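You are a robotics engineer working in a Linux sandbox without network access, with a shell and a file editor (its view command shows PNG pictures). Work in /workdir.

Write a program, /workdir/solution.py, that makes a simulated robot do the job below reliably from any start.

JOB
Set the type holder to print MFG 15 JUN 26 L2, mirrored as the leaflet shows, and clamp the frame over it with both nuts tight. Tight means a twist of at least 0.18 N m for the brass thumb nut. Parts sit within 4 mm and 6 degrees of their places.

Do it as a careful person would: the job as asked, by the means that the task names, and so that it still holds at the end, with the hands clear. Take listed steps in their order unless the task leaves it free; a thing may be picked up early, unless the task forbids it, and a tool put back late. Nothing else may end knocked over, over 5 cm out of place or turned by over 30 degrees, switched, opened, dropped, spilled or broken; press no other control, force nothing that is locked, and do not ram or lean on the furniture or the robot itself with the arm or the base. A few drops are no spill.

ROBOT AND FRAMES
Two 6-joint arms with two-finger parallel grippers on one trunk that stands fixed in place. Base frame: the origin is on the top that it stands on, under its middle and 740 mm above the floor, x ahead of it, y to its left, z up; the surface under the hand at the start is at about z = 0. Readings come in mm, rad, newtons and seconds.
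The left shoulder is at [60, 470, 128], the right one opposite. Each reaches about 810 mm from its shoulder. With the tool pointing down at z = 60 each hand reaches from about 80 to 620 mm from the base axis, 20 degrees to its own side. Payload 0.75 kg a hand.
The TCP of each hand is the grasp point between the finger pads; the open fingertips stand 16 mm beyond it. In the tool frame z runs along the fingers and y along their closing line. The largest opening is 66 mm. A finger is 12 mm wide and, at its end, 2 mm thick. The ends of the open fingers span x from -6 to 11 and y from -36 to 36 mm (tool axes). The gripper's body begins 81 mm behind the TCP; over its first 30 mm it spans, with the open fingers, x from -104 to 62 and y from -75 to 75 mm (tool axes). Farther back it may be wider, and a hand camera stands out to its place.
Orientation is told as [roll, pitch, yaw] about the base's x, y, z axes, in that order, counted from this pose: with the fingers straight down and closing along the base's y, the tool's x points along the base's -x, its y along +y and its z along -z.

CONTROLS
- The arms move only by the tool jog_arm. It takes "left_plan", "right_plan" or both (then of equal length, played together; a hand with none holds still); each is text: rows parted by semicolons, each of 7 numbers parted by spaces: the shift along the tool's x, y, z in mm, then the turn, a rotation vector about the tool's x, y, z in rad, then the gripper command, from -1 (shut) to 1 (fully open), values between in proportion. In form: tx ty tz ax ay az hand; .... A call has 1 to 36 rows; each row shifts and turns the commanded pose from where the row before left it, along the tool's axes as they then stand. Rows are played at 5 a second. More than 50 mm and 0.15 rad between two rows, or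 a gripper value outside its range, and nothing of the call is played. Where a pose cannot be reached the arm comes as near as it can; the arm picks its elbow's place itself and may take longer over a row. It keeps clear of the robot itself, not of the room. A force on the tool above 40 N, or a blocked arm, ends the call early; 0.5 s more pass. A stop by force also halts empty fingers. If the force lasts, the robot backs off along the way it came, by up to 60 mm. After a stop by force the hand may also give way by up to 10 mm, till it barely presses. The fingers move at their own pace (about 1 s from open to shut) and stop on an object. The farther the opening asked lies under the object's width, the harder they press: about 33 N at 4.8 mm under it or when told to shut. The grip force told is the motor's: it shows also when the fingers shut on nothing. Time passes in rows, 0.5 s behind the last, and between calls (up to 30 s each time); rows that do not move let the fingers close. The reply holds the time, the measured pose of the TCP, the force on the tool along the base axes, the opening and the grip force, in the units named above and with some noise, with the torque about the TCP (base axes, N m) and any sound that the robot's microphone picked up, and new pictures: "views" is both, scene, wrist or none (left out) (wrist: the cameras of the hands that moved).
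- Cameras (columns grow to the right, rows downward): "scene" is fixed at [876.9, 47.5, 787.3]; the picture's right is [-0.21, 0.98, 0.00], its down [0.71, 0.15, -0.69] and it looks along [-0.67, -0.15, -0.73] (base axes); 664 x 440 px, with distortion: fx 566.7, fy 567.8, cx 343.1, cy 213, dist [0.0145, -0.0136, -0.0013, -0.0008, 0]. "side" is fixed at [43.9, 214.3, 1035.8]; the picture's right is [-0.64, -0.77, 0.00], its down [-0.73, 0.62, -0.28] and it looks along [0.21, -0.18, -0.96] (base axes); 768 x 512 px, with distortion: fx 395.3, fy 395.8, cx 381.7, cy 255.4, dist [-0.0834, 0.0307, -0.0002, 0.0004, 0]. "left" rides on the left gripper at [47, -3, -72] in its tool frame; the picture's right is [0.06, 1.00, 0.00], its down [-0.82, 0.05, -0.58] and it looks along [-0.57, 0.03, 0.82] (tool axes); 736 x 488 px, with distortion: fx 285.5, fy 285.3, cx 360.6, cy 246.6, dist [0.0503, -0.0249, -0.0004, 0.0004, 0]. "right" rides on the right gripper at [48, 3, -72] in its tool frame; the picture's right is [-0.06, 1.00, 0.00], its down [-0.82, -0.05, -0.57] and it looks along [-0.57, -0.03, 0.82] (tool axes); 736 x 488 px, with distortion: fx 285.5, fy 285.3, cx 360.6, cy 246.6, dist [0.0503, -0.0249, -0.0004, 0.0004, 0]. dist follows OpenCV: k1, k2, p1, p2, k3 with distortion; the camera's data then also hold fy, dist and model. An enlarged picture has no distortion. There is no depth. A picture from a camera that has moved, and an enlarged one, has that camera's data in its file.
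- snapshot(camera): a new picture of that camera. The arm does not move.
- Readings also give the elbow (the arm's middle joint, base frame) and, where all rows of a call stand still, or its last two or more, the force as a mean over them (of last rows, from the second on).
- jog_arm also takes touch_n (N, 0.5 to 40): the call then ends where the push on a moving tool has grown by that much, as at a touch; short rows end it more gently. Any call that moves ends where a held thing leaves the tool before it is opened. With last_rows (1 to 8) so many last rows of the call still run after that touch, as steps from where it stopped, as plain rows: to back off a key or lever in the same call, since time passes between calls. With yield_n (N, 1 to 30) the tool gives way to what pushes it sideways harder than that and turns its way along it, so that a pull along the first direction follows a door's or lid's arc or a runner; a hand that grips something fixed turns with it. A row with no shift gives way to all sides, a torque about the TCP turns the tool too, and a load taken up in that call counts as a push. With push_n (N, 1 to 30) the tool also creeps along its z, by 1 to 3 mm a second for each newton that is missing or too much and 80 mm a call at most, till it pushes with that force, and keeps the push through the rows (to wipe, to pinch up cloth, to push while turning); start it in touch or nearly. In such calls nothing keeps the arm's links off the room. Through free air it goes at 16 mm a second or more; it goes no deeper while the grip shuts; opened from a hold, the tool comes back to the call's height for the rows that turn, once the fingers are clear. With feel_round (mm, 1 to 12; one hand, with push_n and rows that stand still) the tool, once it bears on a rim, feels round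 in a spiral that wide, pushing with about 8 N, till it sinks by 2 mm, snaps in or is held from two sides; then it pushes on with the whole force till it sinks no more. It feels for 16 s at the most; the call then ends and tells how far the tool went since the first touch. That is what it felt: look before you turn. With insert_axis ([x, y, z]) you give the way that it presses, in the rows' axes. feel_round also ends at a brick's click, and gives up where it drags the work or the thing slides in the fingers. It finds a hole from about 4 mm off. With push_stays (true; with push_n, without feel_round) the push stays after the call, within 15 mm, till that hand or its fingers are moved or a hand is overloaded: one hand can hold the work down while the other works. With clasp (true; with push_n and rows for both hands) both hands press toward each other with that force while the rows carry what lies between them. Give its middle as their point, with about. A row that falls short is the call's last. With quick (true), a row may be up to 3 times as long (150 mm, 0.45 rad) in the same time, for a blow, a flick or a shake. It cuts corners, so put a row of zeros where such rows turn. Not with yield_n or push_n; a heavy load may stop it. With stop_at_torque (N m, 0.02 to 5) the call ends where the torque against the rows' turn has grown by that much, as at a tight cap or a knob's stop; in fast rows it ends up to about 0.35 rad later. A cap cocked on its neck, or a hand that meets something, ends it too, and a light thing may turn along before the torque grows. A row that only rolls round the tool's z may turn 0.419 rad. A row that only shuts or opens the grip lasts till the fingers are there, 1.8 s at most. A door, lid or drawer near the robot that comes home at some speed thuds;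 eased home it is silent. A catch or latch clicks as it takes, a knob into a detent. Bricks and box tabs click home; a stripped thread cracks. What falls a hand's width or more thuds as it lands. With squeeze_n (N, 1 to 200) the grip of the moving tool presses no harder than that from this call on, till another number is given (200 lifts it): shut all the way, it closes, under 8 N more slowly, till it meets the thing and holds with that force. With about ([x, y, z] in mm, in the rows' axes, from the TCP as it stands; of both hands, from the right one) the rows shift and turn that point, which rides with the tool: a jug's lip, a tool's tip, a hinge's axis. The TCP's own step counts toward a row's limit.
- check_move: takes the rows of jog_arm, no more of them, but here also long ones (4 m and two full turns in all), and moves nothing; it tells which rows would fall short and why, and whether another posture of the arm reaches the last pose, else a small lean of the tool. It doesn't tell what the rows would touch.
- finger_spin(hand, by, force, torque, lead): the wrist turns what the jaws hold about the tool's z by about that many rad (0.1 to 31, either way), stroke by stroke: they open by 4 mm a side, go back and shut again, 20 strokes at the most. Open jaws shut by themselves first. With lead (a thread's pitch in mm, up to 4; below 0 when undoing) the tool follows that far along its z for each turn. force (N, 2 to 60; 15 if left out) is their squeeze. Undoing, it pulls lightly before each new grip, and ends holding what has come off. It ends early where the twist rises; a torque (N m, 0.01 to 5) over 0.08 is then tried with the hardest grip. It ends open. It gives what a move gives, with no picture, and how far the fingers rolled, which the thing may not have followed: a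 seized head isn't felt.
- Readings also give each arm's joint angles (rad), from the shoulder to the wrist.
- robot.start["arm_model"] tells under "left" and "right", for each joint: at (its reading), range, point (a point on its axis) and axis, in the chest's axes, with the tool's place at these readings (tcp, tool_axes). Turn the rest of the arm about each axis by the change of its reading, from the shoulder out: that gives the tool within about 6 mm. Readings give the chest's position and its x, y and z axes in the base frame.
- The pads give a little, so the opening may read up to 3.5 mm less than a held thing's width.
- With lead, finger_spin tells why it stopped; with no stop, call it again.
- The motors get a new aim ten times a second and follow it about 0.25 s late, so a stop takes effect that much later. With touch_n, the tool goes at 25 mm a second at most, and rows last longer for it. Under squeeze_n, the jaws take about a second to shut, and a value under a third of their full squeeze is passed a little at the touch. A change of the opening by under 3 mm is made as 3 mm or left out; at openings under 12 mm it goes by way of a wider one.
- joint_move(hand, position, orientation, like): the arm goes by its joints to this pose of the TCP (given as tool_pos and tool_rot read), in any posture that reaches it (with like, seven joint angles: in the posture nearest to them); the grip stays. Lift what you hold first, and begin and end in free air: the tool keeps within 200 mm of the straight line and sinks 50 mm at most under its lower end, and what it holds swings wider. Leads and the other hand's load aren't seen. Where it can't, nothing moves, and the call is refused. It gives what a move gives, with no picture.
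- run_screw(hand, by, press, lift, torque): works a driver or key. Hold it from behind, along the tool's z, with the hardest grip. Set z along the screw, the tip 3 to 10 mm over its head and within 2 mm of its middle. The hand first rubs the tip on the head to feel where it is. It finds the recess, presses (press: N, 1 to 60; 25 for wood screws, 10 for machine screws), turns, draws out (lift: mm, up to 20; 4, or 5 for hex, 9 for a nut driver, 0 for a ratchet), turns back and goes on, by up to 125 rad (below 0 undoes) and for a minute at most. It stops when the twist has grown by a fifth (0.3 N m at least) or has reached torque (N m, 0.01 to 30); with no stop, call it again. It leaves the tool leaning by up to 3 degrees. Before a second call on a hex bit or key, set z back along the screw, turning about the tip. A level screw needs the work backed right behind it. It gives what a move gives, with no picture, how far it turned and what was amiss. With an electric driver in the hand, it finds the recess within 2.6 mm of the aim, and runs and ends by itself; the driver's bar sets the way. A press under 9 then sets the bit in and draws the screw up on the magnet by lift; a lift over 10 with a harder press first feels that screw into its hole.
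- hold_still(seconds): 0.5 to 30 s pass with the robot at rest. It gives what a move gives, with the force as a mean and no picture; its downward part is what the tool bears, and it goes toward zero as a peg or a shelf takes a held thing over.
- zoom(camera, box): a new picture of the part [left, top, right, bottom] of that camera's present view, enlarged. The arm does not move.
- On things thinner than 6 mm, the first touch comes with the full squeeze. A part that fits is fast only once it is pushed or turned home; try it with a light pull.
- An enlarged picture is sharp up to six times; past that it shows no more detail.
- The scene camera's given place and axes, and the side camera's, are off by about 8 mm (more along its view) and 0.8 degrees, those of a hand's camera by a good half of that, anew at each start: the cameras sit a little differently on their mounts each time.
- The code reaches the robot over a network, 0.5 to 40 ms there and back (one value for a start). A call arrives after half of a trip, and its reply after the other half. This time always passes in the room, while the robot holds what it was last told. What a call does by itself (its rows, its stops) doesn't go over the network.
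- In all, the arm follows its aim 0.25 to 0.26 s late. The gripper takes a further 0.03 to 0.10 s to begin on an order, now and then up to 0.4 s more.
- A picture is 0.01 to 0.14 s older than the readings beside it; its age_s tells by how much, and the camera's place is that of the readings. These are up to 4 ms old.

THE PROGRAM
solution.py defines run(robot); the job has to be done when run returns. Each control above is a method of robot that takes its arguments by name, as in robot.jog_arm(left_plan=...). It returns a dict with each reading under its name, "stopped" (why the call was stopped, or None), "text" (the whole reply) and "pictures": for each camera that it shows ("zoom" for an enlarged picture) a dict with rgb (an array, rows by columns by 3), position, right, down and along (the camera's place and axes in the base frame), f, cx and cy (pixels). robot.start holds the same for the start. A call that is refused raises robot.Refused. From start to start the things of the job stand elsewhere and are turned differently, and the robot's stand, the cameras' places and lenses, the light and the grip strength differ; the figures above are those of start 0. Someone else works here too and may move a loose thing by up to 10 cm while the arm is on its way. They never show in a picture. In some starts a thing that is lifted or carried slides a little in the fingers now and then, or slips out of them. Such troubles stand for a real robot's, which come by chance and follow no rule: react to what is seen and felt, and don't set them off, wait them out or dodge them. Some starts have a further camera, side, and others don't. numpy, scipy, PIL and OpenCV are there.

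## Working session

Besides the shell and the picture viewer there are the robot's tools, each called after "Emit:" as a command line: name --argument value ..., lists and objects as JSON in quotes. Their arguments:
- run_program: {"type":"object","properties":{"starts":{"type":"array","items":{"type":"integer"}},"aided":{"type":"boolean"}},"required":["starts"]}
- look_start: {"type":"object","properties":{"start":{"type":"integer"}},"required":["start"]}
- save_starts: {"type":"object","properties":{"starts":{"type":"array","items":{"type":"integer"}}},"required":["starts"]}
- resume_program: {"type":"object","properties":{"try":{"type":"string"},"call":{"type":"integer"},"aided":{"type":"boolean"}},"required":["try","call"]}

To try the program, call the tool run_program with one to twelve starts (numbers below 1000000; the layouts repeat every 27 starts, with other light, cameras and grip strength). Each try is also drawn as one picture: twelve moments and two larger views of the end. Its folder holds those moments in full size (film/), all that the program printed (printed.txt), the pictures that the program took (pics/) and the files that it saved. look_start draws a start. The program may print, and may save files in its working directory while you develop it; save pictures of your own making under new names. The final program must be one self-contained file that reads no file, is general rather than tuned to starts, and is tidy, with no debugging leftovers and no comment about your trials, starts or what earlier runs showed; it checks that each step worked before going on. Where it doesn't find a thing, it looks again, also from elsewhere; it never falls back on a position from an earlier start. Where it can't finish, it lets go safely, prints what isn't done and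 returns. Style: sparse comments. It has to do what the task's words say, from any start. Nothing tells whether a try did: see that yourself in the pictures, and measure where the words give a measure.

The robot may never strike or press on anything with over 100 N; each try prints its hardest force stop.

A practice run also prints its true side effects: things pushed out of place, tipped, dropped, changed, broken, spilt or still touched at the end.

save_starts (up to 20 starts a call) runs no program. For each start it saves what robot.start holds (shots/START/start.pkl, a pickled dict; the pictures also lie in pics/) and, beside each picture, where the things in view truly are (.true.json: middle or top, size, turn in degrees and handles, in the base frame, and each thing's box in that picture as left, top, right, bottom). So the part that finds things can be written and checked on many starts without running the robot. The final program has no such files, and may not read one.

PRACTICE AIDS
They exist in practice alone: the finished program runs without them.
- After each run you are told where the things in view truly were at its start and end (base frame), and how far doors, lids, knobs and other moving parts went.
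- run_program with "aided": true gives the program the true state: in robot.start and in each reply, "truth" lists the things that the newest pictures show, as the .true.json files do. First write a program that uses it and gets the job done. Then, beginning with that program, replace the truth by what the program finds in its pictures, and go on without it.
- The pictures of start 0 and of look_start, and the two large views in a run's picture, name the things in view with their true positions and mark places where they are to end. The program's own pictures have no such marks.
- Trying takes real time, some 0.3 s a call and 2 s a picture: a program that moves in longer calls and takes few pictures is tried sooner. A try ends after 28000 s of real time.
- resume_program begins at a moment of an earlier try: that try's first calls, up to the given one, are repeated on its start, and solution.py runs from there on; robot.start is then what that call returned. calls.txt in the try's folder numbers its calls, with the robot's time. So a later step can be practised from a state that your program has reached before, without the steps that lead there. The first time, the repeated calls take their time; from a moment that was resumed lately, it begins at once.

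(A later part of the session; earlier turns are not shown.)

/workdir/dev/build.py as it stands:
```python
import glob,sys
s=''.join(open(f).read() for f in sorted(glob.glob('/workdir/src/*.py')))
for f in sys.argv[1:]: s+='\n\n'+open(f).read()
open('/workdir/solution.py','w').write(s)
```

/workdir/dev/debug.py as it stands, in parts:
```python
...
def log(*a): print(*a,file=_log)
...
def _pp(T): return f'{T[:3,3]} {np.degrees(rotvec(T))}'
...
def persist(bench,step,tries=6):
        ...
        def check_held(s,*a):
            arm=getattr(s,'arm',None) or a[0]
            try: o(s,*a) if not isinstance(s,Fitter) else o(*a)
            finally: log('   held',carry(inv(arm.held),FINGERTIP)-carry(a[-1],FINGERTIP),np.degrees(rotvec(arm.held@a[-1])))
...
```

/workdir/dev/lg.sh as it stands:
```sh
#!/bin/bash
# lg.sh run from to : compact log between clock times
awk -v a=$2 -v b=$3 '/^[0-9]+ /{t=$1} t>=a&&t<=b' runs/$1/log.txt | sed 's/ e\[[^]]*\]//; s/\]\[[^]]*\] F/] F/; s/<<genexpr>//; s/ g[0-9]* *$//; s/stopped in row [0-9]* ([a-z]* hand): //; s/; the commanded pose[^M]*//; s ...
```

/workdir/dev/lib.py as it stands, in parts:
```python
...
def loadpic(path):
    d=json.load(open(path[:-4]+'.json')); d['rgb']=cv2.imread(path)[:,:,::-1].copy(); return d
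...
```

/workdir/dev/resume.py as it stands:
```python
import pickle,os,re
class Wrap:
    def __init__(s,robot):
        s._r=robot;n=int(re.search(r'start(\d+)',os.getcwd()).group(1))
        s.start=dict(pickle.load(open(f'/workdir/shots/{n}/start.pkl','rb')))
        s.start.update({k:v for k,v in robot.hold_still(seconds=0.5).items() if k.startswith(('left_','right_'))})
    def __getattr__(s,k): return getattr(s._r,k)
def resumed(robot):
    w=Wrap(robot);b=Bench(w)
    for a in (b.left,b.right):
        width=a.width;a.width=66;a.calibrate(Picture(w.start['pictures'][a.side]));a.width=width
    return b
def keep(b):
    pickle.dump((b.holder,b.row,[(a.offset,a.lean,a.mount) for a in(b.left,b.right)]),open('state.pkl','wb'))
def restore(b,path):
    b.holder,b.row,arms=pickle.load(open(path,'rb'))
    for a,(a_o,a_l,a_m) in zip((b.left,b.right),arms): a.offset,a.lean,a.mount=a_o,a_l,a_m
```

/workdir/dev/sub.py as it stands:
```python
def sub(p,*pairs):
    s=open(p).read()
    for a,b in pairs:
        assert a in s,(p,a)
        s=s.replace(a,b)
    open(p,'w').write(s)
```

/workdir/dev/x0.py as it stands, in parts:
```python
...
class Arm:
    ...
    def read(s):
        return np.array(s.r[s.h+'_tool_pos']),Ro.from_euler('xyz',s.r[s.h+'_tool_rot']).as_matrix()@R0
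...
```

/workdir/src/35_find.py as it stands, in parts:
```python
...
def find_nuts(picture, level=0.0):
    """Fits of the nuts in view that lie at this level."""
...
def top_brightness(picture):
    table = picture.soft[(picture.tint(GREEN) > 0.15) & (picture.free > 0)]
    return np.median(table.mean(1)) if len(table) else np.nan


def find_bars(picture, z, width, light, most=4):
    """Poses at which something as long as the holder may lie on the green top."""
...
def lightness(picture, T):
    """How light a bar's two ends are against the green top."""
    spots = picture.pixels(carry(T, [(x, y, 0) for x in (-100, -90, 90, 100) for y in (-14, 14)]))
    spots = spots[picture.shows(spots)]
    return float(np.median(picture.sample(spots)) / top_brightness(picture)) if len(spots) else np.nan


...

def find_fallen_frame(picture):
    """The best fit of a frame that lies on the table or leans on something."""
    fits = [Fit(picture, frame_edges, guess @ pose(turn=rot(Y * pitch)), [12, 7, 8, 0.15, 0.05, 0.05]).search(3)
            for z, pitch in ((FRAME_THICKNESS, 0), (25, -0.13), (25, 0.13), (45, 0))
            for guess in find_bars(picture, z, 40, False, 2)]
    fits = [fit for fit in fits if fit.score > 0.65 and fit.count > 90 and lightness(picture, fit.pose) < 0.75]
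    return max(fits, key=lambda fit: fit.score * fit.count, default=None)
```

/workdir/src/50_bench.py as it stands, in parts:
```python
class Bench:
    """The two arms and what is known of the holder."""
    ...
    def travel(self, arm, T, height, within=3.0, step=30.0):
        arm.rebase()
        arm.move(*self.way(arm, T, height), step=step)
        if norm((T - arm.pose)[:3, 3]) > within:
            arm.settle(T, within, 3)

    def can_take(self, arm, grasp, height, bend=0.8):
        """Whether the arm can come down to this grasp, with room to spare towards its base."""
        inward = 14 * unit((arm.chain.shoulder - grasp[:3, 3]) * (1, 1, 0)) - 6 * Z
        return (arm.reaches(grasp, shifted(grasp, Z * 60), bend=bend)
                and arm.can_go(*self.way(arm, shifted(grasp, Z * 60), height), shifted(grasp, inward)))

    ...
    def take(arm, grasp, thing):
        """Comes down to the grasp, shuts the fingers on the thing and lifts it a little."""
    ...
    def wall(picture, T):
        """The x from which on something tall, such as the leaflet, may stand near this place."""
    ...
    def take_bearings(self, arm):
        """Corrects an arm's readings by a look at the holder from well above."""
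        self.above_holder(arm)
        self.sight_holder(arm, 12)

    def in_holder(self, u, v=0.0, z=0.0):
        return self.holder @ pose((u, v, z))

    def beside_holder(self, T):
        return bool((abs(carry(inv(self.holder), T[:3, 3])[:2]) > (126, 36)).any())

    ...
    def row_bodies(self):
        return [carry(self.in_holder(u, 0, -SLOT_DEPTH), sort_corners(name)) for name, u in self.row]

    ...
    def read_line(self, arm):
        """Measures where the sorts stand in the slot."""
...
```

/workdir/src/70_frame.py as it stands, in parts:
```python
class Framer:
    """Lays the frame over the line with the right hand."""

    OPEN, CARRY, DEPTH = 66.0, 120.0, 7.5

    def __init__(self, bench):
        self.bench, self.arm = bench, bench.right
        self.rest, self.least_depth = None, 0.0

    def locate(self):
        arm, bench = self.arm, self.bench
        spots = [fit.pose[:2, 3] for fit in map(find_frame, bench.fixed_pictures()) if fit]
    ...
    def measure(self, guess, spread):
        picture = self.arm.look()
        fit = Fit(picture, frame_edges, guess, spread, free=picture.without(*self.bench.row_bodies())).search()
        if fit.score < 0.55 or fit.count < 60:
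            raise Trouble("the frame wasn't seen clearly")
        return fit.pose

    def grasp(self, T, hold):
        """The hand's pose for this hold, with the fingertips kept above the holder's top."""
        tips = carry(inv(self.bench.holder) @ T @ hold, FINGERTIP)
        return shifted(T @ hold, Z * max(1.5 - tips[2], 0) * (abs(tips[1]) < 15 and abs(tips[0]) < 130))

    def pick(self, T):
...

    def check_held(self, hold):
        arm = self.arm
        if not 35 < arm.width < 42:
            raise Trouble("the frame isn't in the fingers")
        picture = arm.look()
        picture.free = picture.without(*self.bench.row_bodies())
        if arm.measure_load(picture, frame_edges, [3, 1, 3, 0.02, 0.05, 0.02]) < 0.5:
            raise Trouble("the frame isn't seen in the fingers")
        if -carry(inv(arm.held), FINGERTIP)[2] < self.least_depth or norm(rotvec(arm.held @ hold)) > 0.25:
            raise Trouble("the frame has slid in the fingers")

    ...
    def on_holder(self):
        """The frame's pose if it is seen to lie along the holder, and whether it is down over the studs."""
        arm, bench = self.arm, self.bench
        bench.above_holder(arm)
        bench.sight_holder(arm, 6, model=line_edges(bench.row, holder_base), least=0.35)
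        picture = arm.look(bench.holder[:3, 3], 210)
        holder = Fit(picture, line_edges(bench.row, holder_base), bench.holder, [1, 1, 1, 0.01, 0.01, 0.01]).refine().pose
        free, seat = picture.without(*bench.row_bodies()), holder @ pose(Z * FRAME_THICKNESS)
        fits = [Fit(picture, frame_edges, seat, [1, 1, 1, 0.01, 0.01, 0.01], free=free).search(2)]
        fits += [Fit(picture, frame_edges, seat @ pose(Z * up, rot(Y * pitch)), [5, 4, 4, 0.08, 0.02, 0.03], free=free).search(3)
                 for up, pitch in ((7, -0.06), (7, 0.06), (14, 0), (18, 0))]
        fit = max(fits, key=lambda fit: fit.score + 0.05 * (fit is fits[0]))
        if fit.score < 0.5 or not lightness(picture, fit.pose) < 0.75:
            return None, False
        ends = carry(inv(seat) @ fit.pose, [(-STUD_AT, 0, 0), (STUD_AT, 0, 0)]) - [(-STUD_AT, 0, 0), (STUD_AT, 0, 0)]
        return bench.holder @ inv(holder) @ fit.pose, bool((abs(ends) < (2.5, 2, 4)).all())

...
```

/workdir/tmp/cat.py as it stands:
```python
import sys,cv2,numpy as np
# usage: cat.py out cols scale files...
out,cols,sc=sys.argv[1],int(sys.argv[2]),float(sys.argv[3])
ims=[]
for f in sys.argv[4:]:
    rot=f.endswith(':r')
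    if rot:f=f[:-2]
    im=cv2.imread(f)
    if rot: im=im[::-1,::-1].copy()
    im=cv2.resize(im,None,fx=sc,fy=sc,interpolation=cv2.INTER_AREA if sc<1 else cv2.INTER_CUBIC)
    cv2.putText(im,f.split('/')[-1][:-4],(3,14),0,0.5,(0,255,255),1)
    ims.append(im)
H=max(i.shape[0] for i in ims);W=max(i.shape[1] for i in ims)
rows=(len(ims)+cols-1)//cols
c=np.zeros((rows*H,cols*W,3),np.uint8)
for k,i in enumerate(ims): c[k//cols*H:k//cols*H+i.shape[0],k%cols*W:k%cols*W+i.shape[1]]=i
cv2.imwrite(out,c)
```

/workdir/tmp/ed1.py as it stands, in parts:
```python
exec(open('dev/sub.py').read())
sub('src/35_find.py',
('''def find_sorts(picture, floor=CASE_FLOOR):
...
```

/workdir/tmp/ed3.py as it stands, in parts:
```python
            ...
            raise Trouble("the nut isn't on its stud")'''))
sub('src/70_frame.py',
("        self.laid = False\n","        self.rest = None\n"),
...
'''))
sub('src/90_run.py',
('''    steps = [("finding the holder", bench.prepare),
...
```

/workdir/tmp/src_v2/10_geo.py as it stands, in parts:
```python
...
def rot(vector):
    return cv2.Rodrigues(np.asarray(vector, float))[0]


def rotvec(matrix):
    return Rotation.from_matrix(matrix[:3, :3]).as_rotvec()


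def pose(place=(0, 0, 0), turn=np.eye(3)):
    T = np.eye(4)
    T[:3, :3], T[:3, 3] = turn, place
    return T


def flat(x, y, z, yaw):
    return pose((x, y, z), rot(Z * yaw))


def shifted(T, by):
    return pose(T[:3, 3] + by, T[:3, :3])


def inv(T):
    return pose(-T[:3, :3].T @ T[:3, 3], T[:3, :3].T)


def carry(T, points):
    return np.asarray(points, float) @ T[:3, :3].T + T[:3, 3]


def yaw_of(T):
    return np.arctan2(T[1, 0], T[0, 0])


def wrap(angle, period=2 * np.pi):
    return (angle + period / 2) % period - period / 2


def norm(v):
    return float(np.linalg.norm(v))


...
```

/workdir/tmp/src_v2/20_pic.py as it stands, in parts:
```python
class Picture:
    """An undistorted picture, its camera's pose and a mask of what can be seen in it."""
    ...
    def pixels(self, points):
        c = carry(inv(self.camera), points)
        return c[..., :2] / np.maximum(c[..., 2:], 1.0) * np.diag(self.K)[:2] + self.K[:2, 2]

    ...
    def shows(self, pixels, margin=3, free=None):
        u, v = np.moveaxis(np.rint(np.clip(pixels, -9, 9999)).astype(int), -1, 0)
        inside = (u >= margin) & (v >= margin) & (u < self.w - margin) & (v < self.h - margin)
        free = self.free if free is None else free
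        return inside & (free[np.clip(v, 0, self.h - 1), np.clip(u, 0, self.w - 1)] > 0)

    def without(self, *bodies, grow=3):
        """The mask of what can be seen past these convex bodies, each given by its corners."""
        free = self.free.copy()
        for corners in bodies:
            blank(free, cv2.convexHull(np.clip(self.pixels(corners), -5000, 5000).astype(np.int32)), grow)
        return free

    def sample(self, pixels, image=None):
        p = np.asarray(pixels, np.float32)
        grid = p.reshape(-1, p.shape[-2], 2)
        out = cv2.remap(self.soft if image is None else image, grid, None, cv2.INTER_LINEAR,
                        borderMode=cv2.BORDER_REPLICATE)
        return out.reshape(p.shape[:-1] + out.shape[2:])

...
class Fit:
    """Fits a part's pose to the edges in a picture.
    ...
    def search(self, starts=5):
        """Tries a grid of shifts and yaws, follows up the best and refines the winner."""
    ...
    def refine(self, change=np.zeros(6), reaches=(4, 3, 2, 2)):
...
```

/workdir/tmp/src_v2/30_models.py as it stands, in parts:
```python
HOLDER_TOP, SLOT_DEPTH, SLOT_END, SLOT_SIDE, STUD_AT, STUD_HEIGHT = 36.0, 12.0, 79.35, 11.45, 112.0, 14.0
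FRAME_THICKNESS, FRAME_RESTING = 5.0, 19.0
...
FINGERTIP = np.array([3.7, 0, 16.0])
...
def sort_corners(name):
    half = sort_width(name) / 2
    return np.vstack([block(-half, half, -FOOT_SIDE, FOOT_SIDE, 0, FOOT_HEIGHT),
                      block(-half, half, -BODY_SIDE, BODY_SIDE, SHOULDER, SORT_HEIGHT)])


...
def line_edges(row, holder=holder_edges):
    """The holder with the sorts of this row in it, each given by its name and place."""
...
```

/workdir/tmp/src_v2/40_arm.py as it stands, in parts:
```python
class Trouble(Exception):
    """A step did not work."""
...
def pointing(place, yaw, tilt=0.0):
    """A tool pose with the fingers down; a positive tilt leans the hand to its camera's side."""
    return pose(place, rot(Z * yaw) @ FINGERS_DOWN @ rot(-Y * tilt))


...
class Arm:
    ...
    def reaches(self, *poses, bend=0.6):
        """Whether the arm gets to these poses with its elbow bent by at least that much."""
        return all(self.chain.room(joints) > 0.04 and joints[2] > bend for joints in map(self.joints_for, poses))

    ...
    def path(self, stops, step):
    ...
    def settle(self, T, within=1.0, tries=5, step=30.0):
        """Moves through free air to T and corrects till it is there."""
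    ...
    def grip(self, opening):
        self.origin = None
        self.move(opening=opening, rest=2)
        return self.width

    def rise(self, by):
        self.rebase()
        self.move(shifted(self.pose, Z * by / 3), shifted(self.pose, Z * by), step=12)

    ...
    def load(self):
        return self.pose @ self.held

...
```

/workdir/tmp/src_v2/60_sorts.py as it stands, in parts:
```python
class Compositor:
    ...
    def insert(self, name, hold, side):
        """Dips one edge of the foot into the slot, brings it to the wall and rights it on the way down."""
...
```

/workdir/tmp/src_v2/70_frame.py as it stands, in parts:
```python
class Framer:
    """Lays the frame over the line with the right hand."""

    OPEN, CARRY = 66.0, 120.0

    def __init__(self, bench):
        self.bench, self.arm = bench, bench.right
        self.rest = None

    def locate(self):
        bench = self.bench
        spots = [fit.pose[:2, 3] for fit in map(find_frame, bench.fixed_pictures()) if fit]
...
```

```bash
cd /workdir && cat > dev/w2.py <<'EOF'
exec(open('/workdir/dev/lib.py').read())
import re,os
for r in sorted(glob.glob('runs/030*')+glob.glob('runs/027*')):
    s=int(r.split('start')[1])
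    tr=json.load(open(f'shots/{s}/pics/000_side.true.json'));tr=tr if isinstance(tr,list) else tr['things']
    tr+= (lambda t:t if isinstance(t,list) else t['things'])(json.load(open(f'shots/{s}/pics/000_scene.true.json')))
    nuts={tuple(x['centre'][:2]) for x in tr if 'nut' in x['name']}
    lf=[x for x in tr if x['name']=='leaflet'][0]
    L=flat(*lf['centre'][:2],0,np.radians(lf['yaw']));cs=carry(L,[(u,v,0) for u in np.linspace(-210,210,43) for v in(-96,)])
    out=[]
    for n in nuts:
        if n[0]<300: continue
        near=cs[abs(cs[:,1]-n[1])<130];true=near[:,0].min() if len(near) else 999
        ws=[]
        for p in sorted(glob.glob(r+'/pics/*_right.png')):
            d=json.load(open(p[:-4]+'.json'))
            if d['position'][2]>290:
                pic=Picture(loadpic(p))
                if pic.shows(pic.pixels(np.array([*n,11.0])),10) and any(norm(f.pose[:2,3]-n)<30 for f in find_nuts(pic)): ws.append(int(Bench.wall(pic,pose((*n,11)))))
        out.append((n,int(true),ws[-4:]))
    if out: print(s,out)
EOF
python3 dev/w2.py
```

```text
12 [((301.0, -8.0), 366, [336])]
14 [((350.0, -10.0), 437, [330, 385, 385, 385]), ((396.0, -50.0), 438, [330, 400, 400, 400])]
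22 [((341.0, -84.0), 496, [376, 376, 376, 376])]
26 [((448.0, -322.0), 404, [396])]Traceback (most recent call last):
  File "/workdir/dev/w2.py", line 8, in <module>
    lf=[x for x in tr if x['name']=='leaflet'][0]
       ~~~~~~~~~~~~~~~~~~~~~~~~~~~~~~~~~~~~~~~^^^
IndexError: list index out of range
```

```bash
cd /workdir && cat dev/e9.py; sed -i 's/^    tr+= .*/&\n    if not any(x["name"]=="leaflet" for x in tr): continue/' dev/w2.py; python3 dev/w2.py | tail -8
```

```text
def run(robot):
    b=Bench(robot);b.prepare();log(_pp(b.holder));c=Compositor(b)
    c.set_line();keep(b);log('## line done')
    Framer(b).fit_frame();keep(b);log('## frame done')
    f=Fitter(b);f.fasten(b.right,STUD_AT,2);log('## nut done');f.fasten(b.left,-STUD_AT,1);log('## nut done')
    b.park(b.left);b.park(b.right)
22 [((341.0, -84.0), 496, [376, 376, 376, 376])]
26 [((448.0, -322.0), 404, [396])]
10 [((354.0, -16.0), 445, [389, 389, 389, 389]), ((380.0, -119.0), 428, [400, 400])]
13 [((321.0, -183.0), 442, [356, 356]), ((314.0, -436.0), 999, [349, 349])]
16 [((373.0, 38.0), 429, [400])]
2 [((345.0, -379.0), 400, [380, 380, 380])]
26 [((448.0, -322.0), 404, [396, 396, 392, 396])]
8 [((357.0, -94.0), 422, [392, 392, 392, 392])]
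```

```bash
cd /workdir && cat > dev/f3.py <<'EOF'
def run(robot):
    b=resumed(robot);restore(b,'/workdir/tmp/line3.pkl');f=Framer(b);arm=b.right
    b.take_bearings(arm);b.read_line(arm)
    st={}
    def get():
        T=f.on_holder()[0] if f.rest is not None else None
        log('on holder',None if T is None else _pp(inv(b.holder)@T))
        st['hold']=f.pick(f.locate() if T is None else T)
    def at(u,v,h,roll=0,yaw=0): return b.in_holder(u,v,h)@pose(turn=rot(Z*yaw)@rot(X*roll))@pose(Z*5)@inv(arm.held)
    for case in [(230,-10,60,0,-0.25),(1.3,-2.5,27,0.2,0),(0,-50,55,0,0),(2,6,26,0,0.03),(120,-20,70,0,-0.1),(1,-30,32,0,0)]:
        ok=persist(b,get,3);print('got',ok,'then drop',case)
        if not ok: return
        b.travel(arm,at(0,-50,55) if case[0]<100 else at(*case),120,8,step=20);arm.settle(at(*case),2.5,2,step=12)
        arm.grip(66);arm.rise(60);robot.snapshot(camera='side')
    print(persist(b,f.fit_frame,4))
EOF
python3 dev/build.py dev/resume.py dev/f3.py dev/debug.py
```

```text
(no output)
```

Emit:
resume_program --try "023_start3" --call 251

```text
start 3: the program crashed; ended at 375 s after 63 calls; force stops 0; side effects: wj type frame is still touched; picture: runs/031_start3/film.png
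truly, at the start (base frame, mm): mfg type middle [346.0, 297.0, 19.0], turned -97.0 degrees; figure one type middle [228.0, 253.0, 19.0], turned -97.0 degrees; figure five type middle [276.0, 188.0, 19.0], turned -97.0 degrees; june type middle [297.0, 361.0, 19.0], turned -97.0 degrees; figure two type middle [242.0, 368.0, 19.0], turned -97.0 degrees; figure six type middle [332.0, 181.0, 19.0], turned -97.0 degrees; letter l type middle [290.0, 303.0, 19.0], turned -97.0 degrees; figure two type middle [339.0, 239.0, 19.0], turned -97.0 degrees; clamp frame middle [311.0, -349.0, 17.0], turned -59.0 degrees; brass thumb nut middle [339.0, -58.0, 6.0], turned 25.0 degrees; brass thumb nut middle [341.0, -112.0, 6.0], turned 76.0 degrees; figure three type middle [353.0, 354.0, 19.0], turned -97.0 degrees; july type middle [283.0, 246.0, 19.0], turned -97.0 degrees; leaflet middle [552.0, 34.0, 133.0], turned -92.0 degrees; type case middle [287.0, 275.0, 6.0], turned -97.0 degrees; figure seven type middle [235.0, 310.0, 19.0], turned -97.0 degrees
truly, at the end (base frame, mm): mfg type middle [285.0, -61.0, 39.0], turned -90.0 degrees; figure one type middle [285.0, -36.0, 39.0], turned -90.0 degrees; figure five type middle [285.0, -22.0, 39.0], turned -90.0 degrees; june type middle [285.0, 3.0, 39.0], turned -90.0 degrees; figure two type middle [285.0, 28.0, 39.0], turned -90.0 degrees; figure six type middle [285.0, 42.0, 39.0], turned -90.0 degrees; letter l type middle [285.0, 56.0, 39.0], turned -90.0 degrees; figure two type middle [285.0, 70.0, 39.0], turned -90.0 degrees; clamp frame middle [235.0, 8.0, 98.0], turned -89.0 degrees; brass thumb nut middle [339.0, -58.0, 6.0], turned 25.0 degrees; brass thumb nut middle [341.0, -112.0, 6.0], turned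 76.0 degrees; exp type middle [221.0, 195.0, 19.0], turned -97.0 degrees; figure seven type middle [235.0, 310.0, 19.0], turned -97.0 degrees; july type middle [283.0, 246.0, 19.0], turned -97.0 degrees; type case middle [287.0, 275.0, 6.0], turned -97.0 degrees; figure three type middle [353.0, 354.0, 19.0], turned -97.0 degrees
got True then drop (230, -10, 60, 0, -0.25)
got True then drop (1.3, -2.5, 27, 0.2, 0)
got True then drop (0, -50, 55, 0, 0)
375 travel<run None [236.  12. 115.]
Traceback (most recent call last):
  File "solution.py", line 1788, in run
    b.travel(arm,at(0,-50,55) if case[0]<100 else at(*case),120,8,step=20);arm.settle(at(*case),2.5,2,step=12)
    ~~~~~~~~^^^^^^^^^^^^^^^^^^^^^^^^^^^^^^^^^^^^^^^^^^^^^^^^^^^^^^^^^^^^^^
  File "solution.py", line 1019, in travel
    arm.move(*self.way(arm, T, height), step=step)
    ~~~~~~~~^^^^^^^^^^^^^^^^^^^^^^^^^^^^^^^^^^^^^^
  File "solution.py", line 1814, in _move
    if err: raise err
            ^^^^^^^^^
  File "solution.py", line 1807, in _move
    try: stop=_om(self,*stops,**k)
              ~~~^^^^^^^^^^^^^^^^^
  File "solution.py", line 885, in move
    raise Trouble(f"the {self.side} hand: {stop}")
<run_path>.Trouble: the right hand: nothing is held
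```

```bash
cd /workdir && dev/lg.sh 031_start3 0 9999 140 | grep -v "^ fit.*sight\|settle<\|read_line" | tail -42
```

```text
 fit39 on_holder<get s0.68 n180 d[14.9 -3.7 9. ][1. -3.3 -0.1] H:[15.4 -3.6 20.1] [1.1 0.2 -0. ]
 fit40 on_holder<get s0.66 n175 d[15.1 -3.8 1.4][1. -0.2 -0.1] H:[15. -3.7 20.4] [1. -0.1 -0.1]
 fit41 on_holder<get s0.65 n155 d[-7.1 -3.7 -2.6][1.1 -0.1 -0.1] H:[-7.2 -3.6 20.4] [1.1 0. -0.1]
on holder None
 fit42 find_bar<find_frame s0.49 n100 d[0.4 -32.6 21.3][-0.1 -0.1 -3. ] H:[-28. 187.1 4.3] [-0.1 -0.1 -2.3]
 fit43 find_bar<find_frame s0.42 n77 d[4.5 9.4 -8. ][-0. -0.1 0.1] H:[-253.1 77.6 -25. ] [-0.1 -0.1 -8.2]
 fit44 find_bar<find_frame s0.71 n127 d[-8.5 4.1 -6.1][0.4 0.3 3.6] H:[5.6 12.9 -23.1] [0.4 0.2 -0.2]
 fit45 find_bar<find_frame s0.54 n59 d[8. -12. -4.2][0. -0.1 1.9] H:[-275. -84.4 -21.2] [0. -0.1 -6.4]
 fit46 find_bar<find_frame s0.26 n20 d[14. 12.3 -3.6][-0. 0. -2.7] H:[-494.3 -141.7 -20.6] [-0. 0. -2.]
 fit47 find_bar<find_frame s0.39 n44 d[5.8 -24.1 3.8][-0. 0.1 13.7] H:[45.5 -40.6 -13.2] [0. 0.1 -30.6]
 fit48 find_bar<find_frame s0.37 n22 d[-17.2 -2.9 1.2][-0. 0. 0.] H:[390.9 -306. -15.8] [0. 0. -89.3]
330 r travel<overview at[287.9 -307.4 257.3] miss[-2.1 2.6 -2.7] F[4.9 5.6 3.4] w66.1
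 fit49 find_bar<find_frame s0.91 n254 d[21.4 -0.4 11.4][0.4 9.6 -0.9] H:[230.4 -12.1 -5.6] [1.8 9.5 -18.2]
 fit50 find_bar<find_frame s0.46 n111 d[32. 2.2 3.9][0.3 -2.6 -1.6] H:[165. 10.3 -13.1] [-0.1 -2.6 -18.9]
 fit51 find_bar<find_frame s0.60 n152 d[-29.7 -12.8 7.7][0.1 -2.5 7.6] H:[26.4 24.3 -9.3] [-0.1 -2.5 -0.6]
334 r travel<pick at[274.7 -224. 116.4] miss[1.1 -1.9 1.9] F[0.4 0.5 4. ] w66.1
 fit52 pick<get s0.92 n229 d[-0.9 -7.2 0.7][-0.3 2.4 -0.6] H:[227.3 -18.7 -4.8] [1.9 11.9 -18.8]
 fit53 pick<get s0.89 n222 d[1. 0.1 0.8][0.1 0.4 -0.2] H:[228.5 -18.9 -4.2] [1.9 12.3 -19. ]
340 r take<pick at[267.1 -220. 40.3] miss[0.3 0.6 -0.7] F[2.2 0.3 6.9] w39.2
341 r take<pick at[266.7 -220.6 52.3] miss[-0.1 -0. -2.7] F[1.4 -0.6 -6.9] w39.2
 fit54 fit<measure_load s0.78 n185 d[0.4 0.1 -0.2][0.5 0.6 -0. ] H:[229.4 -19.3 7.2] [2.6 12.9 -18.9]
 held [-0.8 -0.1 0. ] [0.5 -0.7 0. ]
346 r travel<run at[241. 11.4 101.7] miss[3. 0.1 -2.8] F[0.5 0.9 1.7] w39.2
350 r run<<module> at[281.7 9.6 75.9] miss[-1.1 0.1 -0.4] F[-0.2 3.2 2.8] w66.1
352 r rise<run at[281.4 9.1 135.9] miss[-0.3 -0.5 0. ] F[-0.5 0.9 -3.9] w66.1
## get 
356 r travel<above_holder at[287.6 -39.3 190. ] miss[-0.3 1.7 -0. ] F[4.8 10.4 1.8] w66.1
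 fit62 on_holder<get s0.38 n87 d[0.3 -0.1 0.3][-0. -0.1 0.3] H:[0.2 0.2 5.3] [0.2 0.1 0.2]
 fit63 on_holder<get s0.62 n155 d[-1.5 -3. 2.9][3.8 1.9 -0.2] H:[-1.7 -2.8 14.8] [4.1 -1.3 -0.1]
 fit64 on_holder<get s0.63 n155 d[3.5 -2.9 1.8][6.4 -4.1 0.3] H:[3.5 -2.7 13.6] [6.6 -0.5 -0. ]
 fit65 on_holder<get s0.63 n154 d[0.3 -3.1 -3.4][2.1 -1.2 -0. ] H:[0.2 -2.9 15.6] [2.3 -1. -0.1]
 fit66 on_holder<get s0.60 n152 d[8.4 -3.2 -6.7][1.3 -1.3 -0. ] H:[8.3 -3. 16.3] [1.5 -1.1 -0.1]
on holder [0.3 -3.1 15.6] [2.1 -1.2 -0. ]
360 r travel<pick at[286.5 9.2 136.4] miss[1.9 -0.4 1.4] F[-5.5 -12.6 -2.6] w66.1
 fit67 pick<get s0.87 n115 d[5.8 0.9 -5. ][-0.1 1.1 0.2] H:[6.1 -2. 10.7] [2. -0.1 0.1]
 fit68 pick<get s0.84 n112 d[-0.2 0.2 -2.4][0. 0.3 -0.2] H:[6. -1.7 8.3] [2. 0.2 -0. ]
370 r take<pick at[283.2 2.7 50.6] miss[-2.7 -1. -2.9] F[-4.1 -4.9 2.9] w36.8
372 r take<pick at[283.3 2.6 51.6] miss[-2.6 -1.1 -15.9] F[-4.4 -6.9 -24.8] w36.8
 fit69 fit<measure_load s0.69 n94 d[2.8 2.4 3.3][-0. -1.5 -1. ] H:[9.3 -2.4 10.5] [1.7 -1.7 -1. ]
 held [-2.6 -2.4 -3.3] [-0.1 1.4 1.2]
!! the right hand: nothing is held
375 r travel<run at[236.1 11.8 114.8] miss[0. 0. 0.] F[0.2 0.9 1.6] w4.2 g33 STOP None M[-0.11, -0.03, 0.1]
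```

```bash
cd /workdir && R=runs/031_start3; ls $R/pics | tail -12 | tr '\n' ' '; python3 tmp/cat.py tmp/a.png 2 0.85 $R/ov/062.jpg $R/ov/065.jpg $R/ov/068.jpg $R/ov/069.jpg $R/ov/039.jpg $R/ov/053.jpg
```

```text
336_side.json 336_side.png 338_right.json 338_right.png 339_zoom.json 339_zoom.png 342_right.json 342_right.png 344_right.json 344_right.png 351_right.json 351_right.png 
```

View /workdir/tmp/a.png

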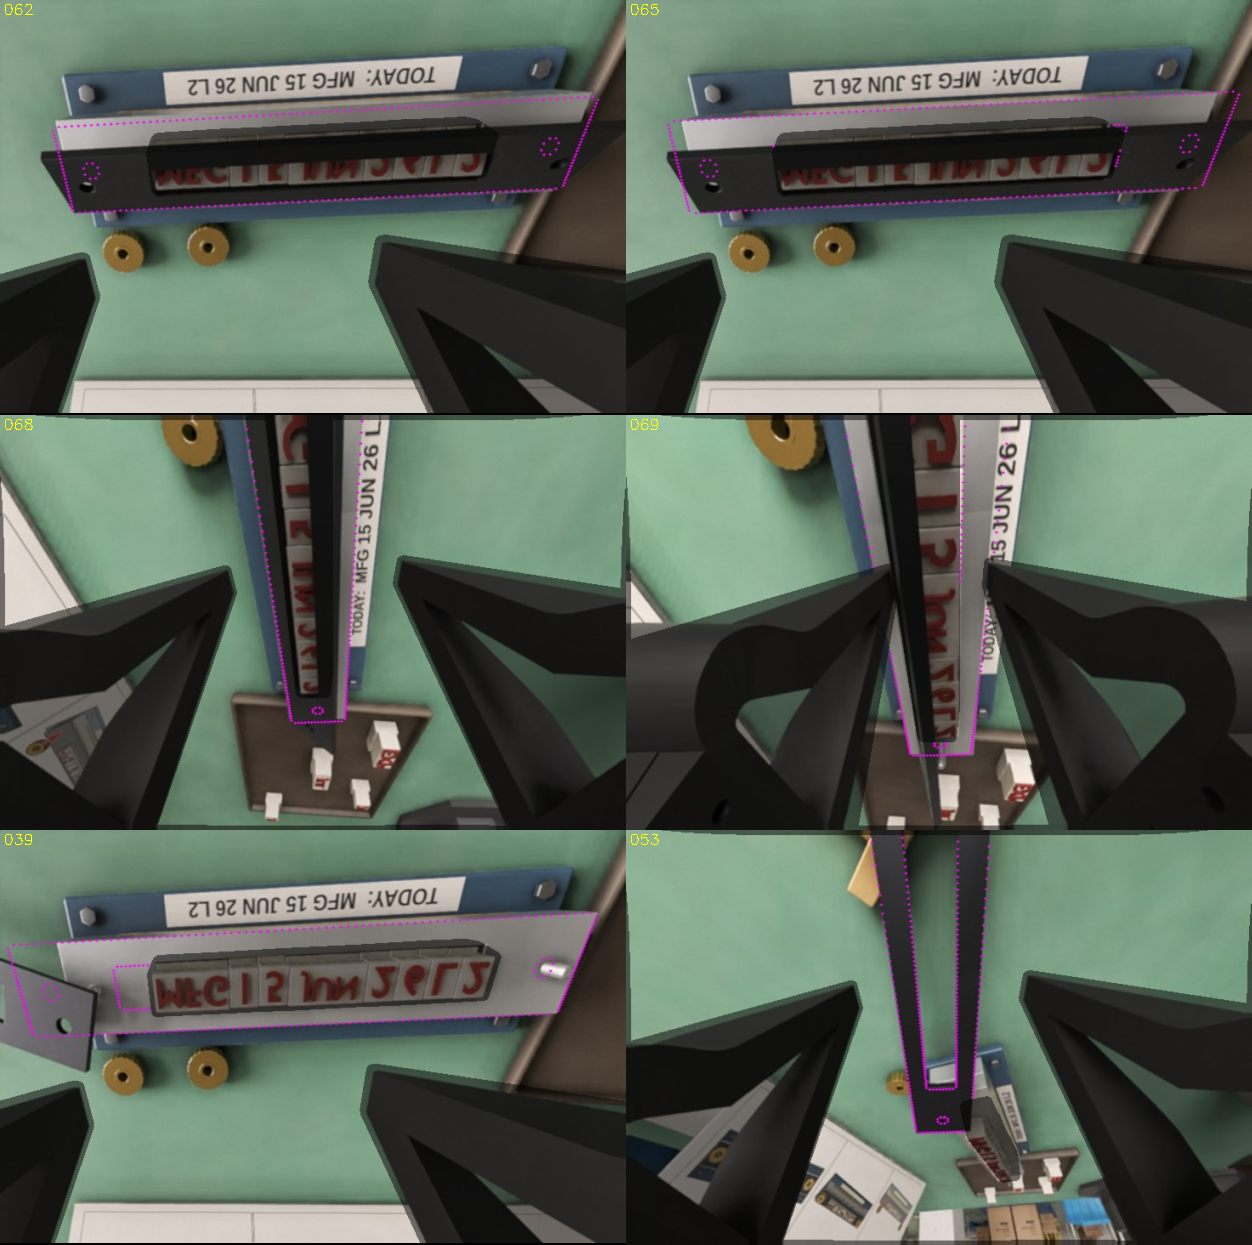

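```bash
cd /workdir && python3 - <<'EOF'
import sys; sys.path.insert(0,'dev')
from sub import sub
sub('src/35_find.py',
('''def find_fallen_frame(picture):
    """The best fit of a frame that lies on the table or leans on something."""
    fits = [Fit(picture, frame_edges, guess @ pose(turn=rot(Y * pitch)), [12, 7, 8, 0.15, 0.05, 0.05]).search(3)
            for z, pitch in ((FRAME_THICKNESS, 0), (25, -0.13), (25, 0.13), (45, 0))
            for guess in find_bars(picture, z, 40, False, 2)]
    fits = [fit for fit in fits if fit.score > 0.65 and fit.count > 90 and lightness(picture, fit.pose) < 0.75]
    return max(fits, key=lambda fit: fit.score * fit.count, default=None)
''','''def best_frame(picture, guesses, spread, least):
    """The best fit of the frame from these guesses that is dark all over its top."""
    dark, found = picture.soft.mean(2) / top_brightness(picture), []
    top = [(x, y, 0) for x in range(-120, 121, 15) for y in (-17, -12.5, 12.5, 17)]
    for guess in guesses:
        fit = Fit(picture, frame_edges, guess, spread).search(3)
        spots = picture.pixels(carry(fit.pose, top))
        spots = spots[picture.shows(spots)]
        if fit.score > least and len(spots) > 30 and (picture.sample(spots, dark) < 0.8).mean() > 0.85:
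            found.append(fit)
    return max(found, key=lambda fit: fit.score, default=None)


def find_fallen_frame(picture):
    """The best fit of a frame that lies on the table or leans on something."""
    leans = [(FRAME_THICKNESS, 0 * X), (25, -0.13 * Y), (25, 0.13 * Y), (18, -0.5 * X), (18, 0.5 * X), (45, 0 * X)]
    guesses = [guess @ pose(turn=rot(lean)) for z, lean in leans for guess in find_bars(picture, z, 40, False, 2)]
    return best_frame(picture, guesses, [12, 7, 8, 0.15, 0.05, 0.05], 0.62)
'''))
sub('src/70_frame.py',
('''        free, seat = picture.without(*bench.row_bodies()), holder @ pose(Z * FRAME_THICKNESS)
        fits = [Fit(picture, frame_edges, seat, [1, 1, 1, 0.01, 0.01, 0.01], free=free).search(2)]
        fits += [Fit(picture, frame_edges, seat @ pose(Z * up, rot(Y * pitch)), [5, 4, 4, 0.08, 0.02, 0.03], free=free).search(3)
                 for up, pitch in ((7, -0.06), (7, 0.06), (14, 0), (18, 0))]
        fit = max(fits, key=lambda fit: fit.score + 0.05 * (fit is fits[0]))
        if fit.score < 0.5 or not lightness(picture, fit.pose) < 0.75:
            return None, False
''','''        picture.free, seat = picture.without(*bench.row_bodies()), holder @ pose(Z * FRAME_THICKNESS)
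        leans = [((0, 0, 1), 0 * X), ((0, 0, 7), -0.06 * Y), ((0, 0, 7), 0.06 * Y), ((0, 0, 16), 0 * X),
                 ((0, 8, 13), -0.6 * X), ((0, -8, 13), 0.6 * X)]
        fit = (best_frame(picture, [seat], [1, 1, 1, 0.01, 0.01, 0.01], 0.68)
               or best_frame(picture, [seat @ pose(up, rot(lean)) for up, lean in leans], [5, 4, 4, 0.1, 0.02, 0.03], 0.5))
        if fit is None:
            return None, False
'''))
EOF
cat > dev/w3.py <<'EOF'
exec(open('/workdir/dev/lib.py').read())
import re,os
# on_holder offline: zoom pictures right after an above_holder
def test(p,row):
    pic=Picture(loadpic(p))
    wide=sorted(glob.glob(os.path.dirname(p)+'/*_right.png'));wide=[w for w in wide if w<p][-1];W=Picture(loadpic(wide))
    return pic,W
for r,st in [('031_start3','tmp/line3.pkl')]+[(os.path.basename(r),r+'/state8.pkl') for r in sorted(glob.glob('runs/030*'))]:
    holder,row,arms=pickle.load(open(st,'rb'))
    for p in sorted(glob.glob(f'runs/{r}/pics/*_zoom.png')):
        d=json.load(open(p[:-4]+'.json'))
        if not(235<d['position'][2]<285 and d['f']<520 and abs(d['position'][1]-holder[1,3]+47)<35): continue
        pic=Picture(loadpic(p));t=time.time()
        rough=Fit(pic,line_edges(row,holder_base),holder,[8,8,8,.04,.04,.04]).search()
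        H=Fit(pic,line_edges(row,holder_base),rough.pose,[1,1,1,.01,.01,.01]).refine().pose
        pic.free=pic.without(*[carry(H@pose((u,0,-12)),sort_corners(n)) for n,u in row]);seat=H@pose(Z*5)
        leans = [((0, 0, 1), 0 * X), ((0, 0, 7), -0.06 * Y), ((0, 0, 7), 0.06 * Y), ((0, 0, 16), 0 * X),((0, 8, 13), -0.6 * X), ((0, -8, 13), 0.6 * X)]
        a=best_frame(pic,[seat],[1,1,1,.01,.01,.01],0.3)
        b=best_frame(pic,[seat@pose(u,rot(l)) for u,l in leans],[5,4,4,.1,.02,.03],.4)
        f=lambda x:None if x is None else f'{x.score:.2f} {(inv(seat)@x.pose)[:3,3].round(1)} {np.degrees(rotvec(inv(seat)@x.pose)).round(1)}'
        if a or b or r[:3]=='031': print(r,p[-12:-9],f'{rough.score:.2f}',f(a),'|',f(b))
EOF
time python3 dev/w3.py
```

```text
031_start3 291 0.67 None | None
031_start3 315 0.66 None | 0.55 [-5.8 10.5 10.7] [-26.5   0.1  -0. ]
031_start3 339 0.49 None | 0.89 [ 0.4  5.4 10.4] [-40.3   0.    0.1]
030_start0 406 0.91 0.71 [ 0.7 -0.4  0.1] [ 0.1  0.1 -0.1] | 0.79 [-0.7 -2.5  5.5] [29.5 -0.9 -0.1]
030_start10 381 0.96 0.71 [ 0.1  0.3 -0.3] [ 0.4 -0.1 -0.2] | 0.95 [ 0.5  0.3 -0.5] [ 0.7  0.3 -0.1]
030_start13 305 0.92 0.72 [-0.5 -0.1 -0.4] [-0.2 -0.1  0.1] | 0.72 [-0.8 -0.1 -0.2] [-0.6 -0.4 -0. ]
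030_start15 385 0.93 0.97 [-0.6 -0.6 -0.5] [-0.   0.  -0.2] | 0.97 [-0.6 -0.6 -0.4] [-0.1 -0.  -0.2]
030_start16 321 0.95 0.71 [-0.7  0.   0.2] [ 0.1 -0.2 -0.2] | 0.73 [-3.7 -3.3  9.3] [ 6.   0.1 -0.1]
030_start19 339 0.89 0.92 [-0.1  0.2 -0.5] [-0.5  0.1  0.3] | 0.92 [ 0.3  0.2 -0.8] [-0.7  0.4  0.3]
030_start2 344 0.97 0.71 [ 0.6 -0.2  0.1] [ 0.2 -0.4  0.1] | 0.76 [-4.3 -3.2 10. ] [ 1.  -1.5 -0.2]
030_start26 324 0.91 0.68 [ 0.4 -0.5 -0.4] [-0.3 -0.2 -0. ] | 0.85 [-1.3 -1.   5.1] [ 2.   0.1 -0. ]
030_start26 328 0.91 0.67 [ 0.4 -0.5 -0.5] [-0.2 -0.2 -0. ] | 0.82 [-0.8 -0.8  3.9] [4.3 0.2 0. ]
030_start4 326 0.96 0.71 [-0.9  0.2  0.8] [ 0.7 -0.3 -0.1] | 0.72 [-1.4  0.2  1.1] [ 0.8 -0.7 -0.1]
030_start7 388 0.91 0.70 [ 0.5 -0.3 -0.4] [ 0.3 -0.3 -0.3] | 0.72 [-2.3 -3.7 10. ] [1.6 0.9 0. ]
030_start8 487 0.89 0.70 [ 0.3 -0.7 -0.5] [-0.1 -0.3 -0.1] | 0.75 [-4.3 -5.8 14.6] [32. -0. -0.]
real	0m13.817s
user	0m13.387s
sys	0m0.175s
```

```bash
cd /workdir && python3 - <<'EOF'
import sys; sys.path.insert(0,'dev')
from sub import sub
s=open('src/70_frame.py').read()
a=s.index('    def grasp(self, T, hold):');b=s.index('    def check_held(self, hold):')
s=s[:a]+'''    def adapted(self, T, hold):
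        """The hold for a frame that may lean: with the hand rolled less, and its fingertips above the holder."""
        roll = np.arcsin(T[2, 1])
        grasp = T @ pose(turn=rot(X * (np.clip(roll, -0.3, 0.3) - roll))) @ hold
        edge = carry(T, [(0, v, -FRAME_THICKNESS) for v in (-20, 20)])[:, 2].min()
        tip = carry(grasp, [FINGERTIP + Y * v for v in (-20, 20)])[:, 2].min()
        lowest = -np.inf if self.bench.beside_holder(T) else HOLDER_TOP + 1.2
        return inv(T) @ shifted(grasp, Z * (max(edge - 2.5, lowest) - tip))

    def pick(self, T):
        arm, bench = self.arm, self.bench
        arm.opening = self.OPEN
        T = T @ flat(0, 0, 0, np.pi * (abs(wrap(yaw_of(T) - yaw_of(bench.holder))) > np.pi / 2))
        holds = [pointing(-Z * (FRAME_THICKNESS + 2.5), yaw, tilt) @ pose(-FINGERTIP)
                 for tilt in (0, -0.15, 0.15, -0.3, 0.3) for yaw in (np.pi, 0)]
        hold = next((hold for hold in holds if arm.reaches(bench.in_holder(0, 0, 20) @ hold, bend=0.9)
                     and bench.can_take(arm, T @ self.adapted(T, hold), self.CARRY)), None)
        if hold is None:
            raise Trouble("the frame is out of reach")
        grip = self.adapted(T, hold)
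        bench.travel(arm, shifted(T @ grip, Z * 75), self.CARRY, 6)
        T = self.measure(T, [8, 8, 6, 0.03, 0.03, 0.04])
        arm.settle(shifted(T @ grip, Z * 25), 2.5, 2)
        T = self.measure(T, [2, 2, 2, 0.01, 0.01, 0.01])
        bench.take(arm, T @ grip, T)
        self.rest = arm.origin = arm.origin if self.rest is None else self.rest
        self.check_held(hold)
        return hold

'''+s[b:]
open('src/70_frame.py','w').write(s)
sub('src/70_frame.py',
 ('OPEN, CARRY, DEPTH = 66.0, 120.0, 7.5','OPEN, CARRY = 66.0, 120.0'),
 ('self.rest, self.least_depth = None, 0.0','self.rest = None'),
 ('''        if -carry(inv(arm.held), FINGERTIP)[2] < self.least_depth or norm(rotvec(arm.held @ hold)) > 0.25:
''','''        depth = -carry(inv(arm.held), FINGERTIP)[2]
        if depth < (4.7 if self.bench.setbacks < 4 else 3) or norm(rotvec(arm.held @ hold)) > 0.25:
'''),
 ('[1, 1, 1, 0.01, 0.01, 0.01], 0.68)','[1, 1, 1, 0.01, 0.01, 0.01], 0.6)'))
sub('src/90_run.py',('tries=6','tries=8'))
sub('dev/debug.py',('tries=6','tries=8'))
sub('dev/f3.py',('[(230,-10,60,0,-0.25),(1.3,-2.5,27,0.2,0),(0,-50,55,0,0),(2,6,26,0,0.03),(120,-20,70,0,-0.1),(1,-30,32,0,0)]','[(1.3,-2.5,27,0.2,0),(0,-50,55,0,0),(3,0,26,0,0.02),(120,-20,70,0,-0.1),(1,-30,32,0,0)]'),('persist(b,get,3)','persist(b,get,5)'))
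EOF
python3 dev/build.py dev/resume.py dev/f3.py dev/debug.py
```

```text
(no output)
```

Emit:
resume_program --try "023_start3" --call 251

```text
start 3: the program ran to its end; ended at 415 s after 95 calls; force stops 4, the hardest at 56 N; side effects: wj bench type stock was pushed out of place; wj bench type stock is still touched; picture: runs/032_start3/film.png
truly, at the start (base frame, mm): mfg type middle [346.0, 297.0, 19.0], turned -97.0 degrees; figure one type middle [228.0, 253.0, 19.0], turned -97.0 degrees; figure five type middle [276.0, 188.0, 19.0], turned -97.0 degrees; june type middle [297.0, 361.0, 19.0], turned -97.0 degrees; figure two type middle [242.0, 368.0, 19.0], turned -97.0 degrees; figure six type middle [332.0, 181.0, 19.0], turned -97.0 degrees; letter l type middle [290.0, 303.0, 19.0], turned -97.0 degrees; figure two type middle [339.0, 239.0, 19.0], turned -97.0 degrees; clamp frame middle [311.0, -349.0, 17.0], turned -59.0 degrees; brass thumb nut middle [339.0, -58.0, 6.0], turned 25.0 degrees; brass thumb nut middle [341.0, -112.0, 6.0], turned 76.0 degrees; figure three type middle [353.0, 354.0, 19.0], turned -97.0 degrees; july type middle [283.0, 246.0, 19.0], turned -97.0 degrees; leaflet middle [552.0, 34.0, 133.0], turned -92.0 degrees; type case middle [287.0, 275.0, 6.0], turned -97.0 degrees; figure seven type middle [235.0, 310.0, 19.0], turned -97.0 degrees
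truly, at the end (base frame, mm): mfg type middle [285.0, -61.0, 39.0], turned -90.0 degrees; figure one type middle [285.0, -36.0, 39.0], turned -90.0 degrees; figure five type middle [285.0, -22.0, 39.0], turned -90.0 degrees; june type middle [285.0, 3.0, 39.0], turned -90.0 degrees; figure two type middle [285.0, 28.0, 39.0], turned -90.0 degrees; figure six type middle [285.0, 42.0, 39.0], turned -90.0 degrees; letter l type middle [285.0, 56.0, 39.0], turned -90.0 degrees; figure two type middle [285.0, 70.0, 39.0], turned -90.0 degrees; clamp frame middle [335.0, -3.0, 13.0], turned -88.0 degrees; brass thumb nut middle [341.0, -58.0, 6.0], turned 21.0 degrees; brass thumb nut middle [341.0, -112.0, 6.0], turned 76.0 degrees; sealed box carton middle [673.0, -445.0, 65.0], turned -86.0 degrees; figure seven type middle [235.0, 310.0, 19.0], turned -97.0 degrees; july type middle [283.0, 246.0, 19.0], turned -97.0 degrees; type case middle [287.0, 275.0, 6.0], turned -97.0 degrees; figure three type middle [353.0, 354.0, 19.0], turned -97.0 degrees
got True then drop (1.3, -2.5, 27, 0.2, 0)
341  the frame wasn't seen clearly
362 settle<take  the force on the tool passed its limit  [336.   9.  53.]
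362  the right hand: stopped in row 3 (right hand): the force on 
382 settle<take  the force on the tool passed its limit  [337.   9.  53.]
382  the right hand: stopped in row 3 (right hand): the force on 
399 travel<pick  the force on the tool passed its limit  [ 522. -426.  139.]
399  the right hand: stopped in row 19 (right hand): the force on
415 settle<travel  the force on the tool passed its limit  [ 552. -438.  135.]
415  the right hand: stopped in row 2 (right hand): the force on 
got False then drop (0, -50, 55, 0, 0)
```

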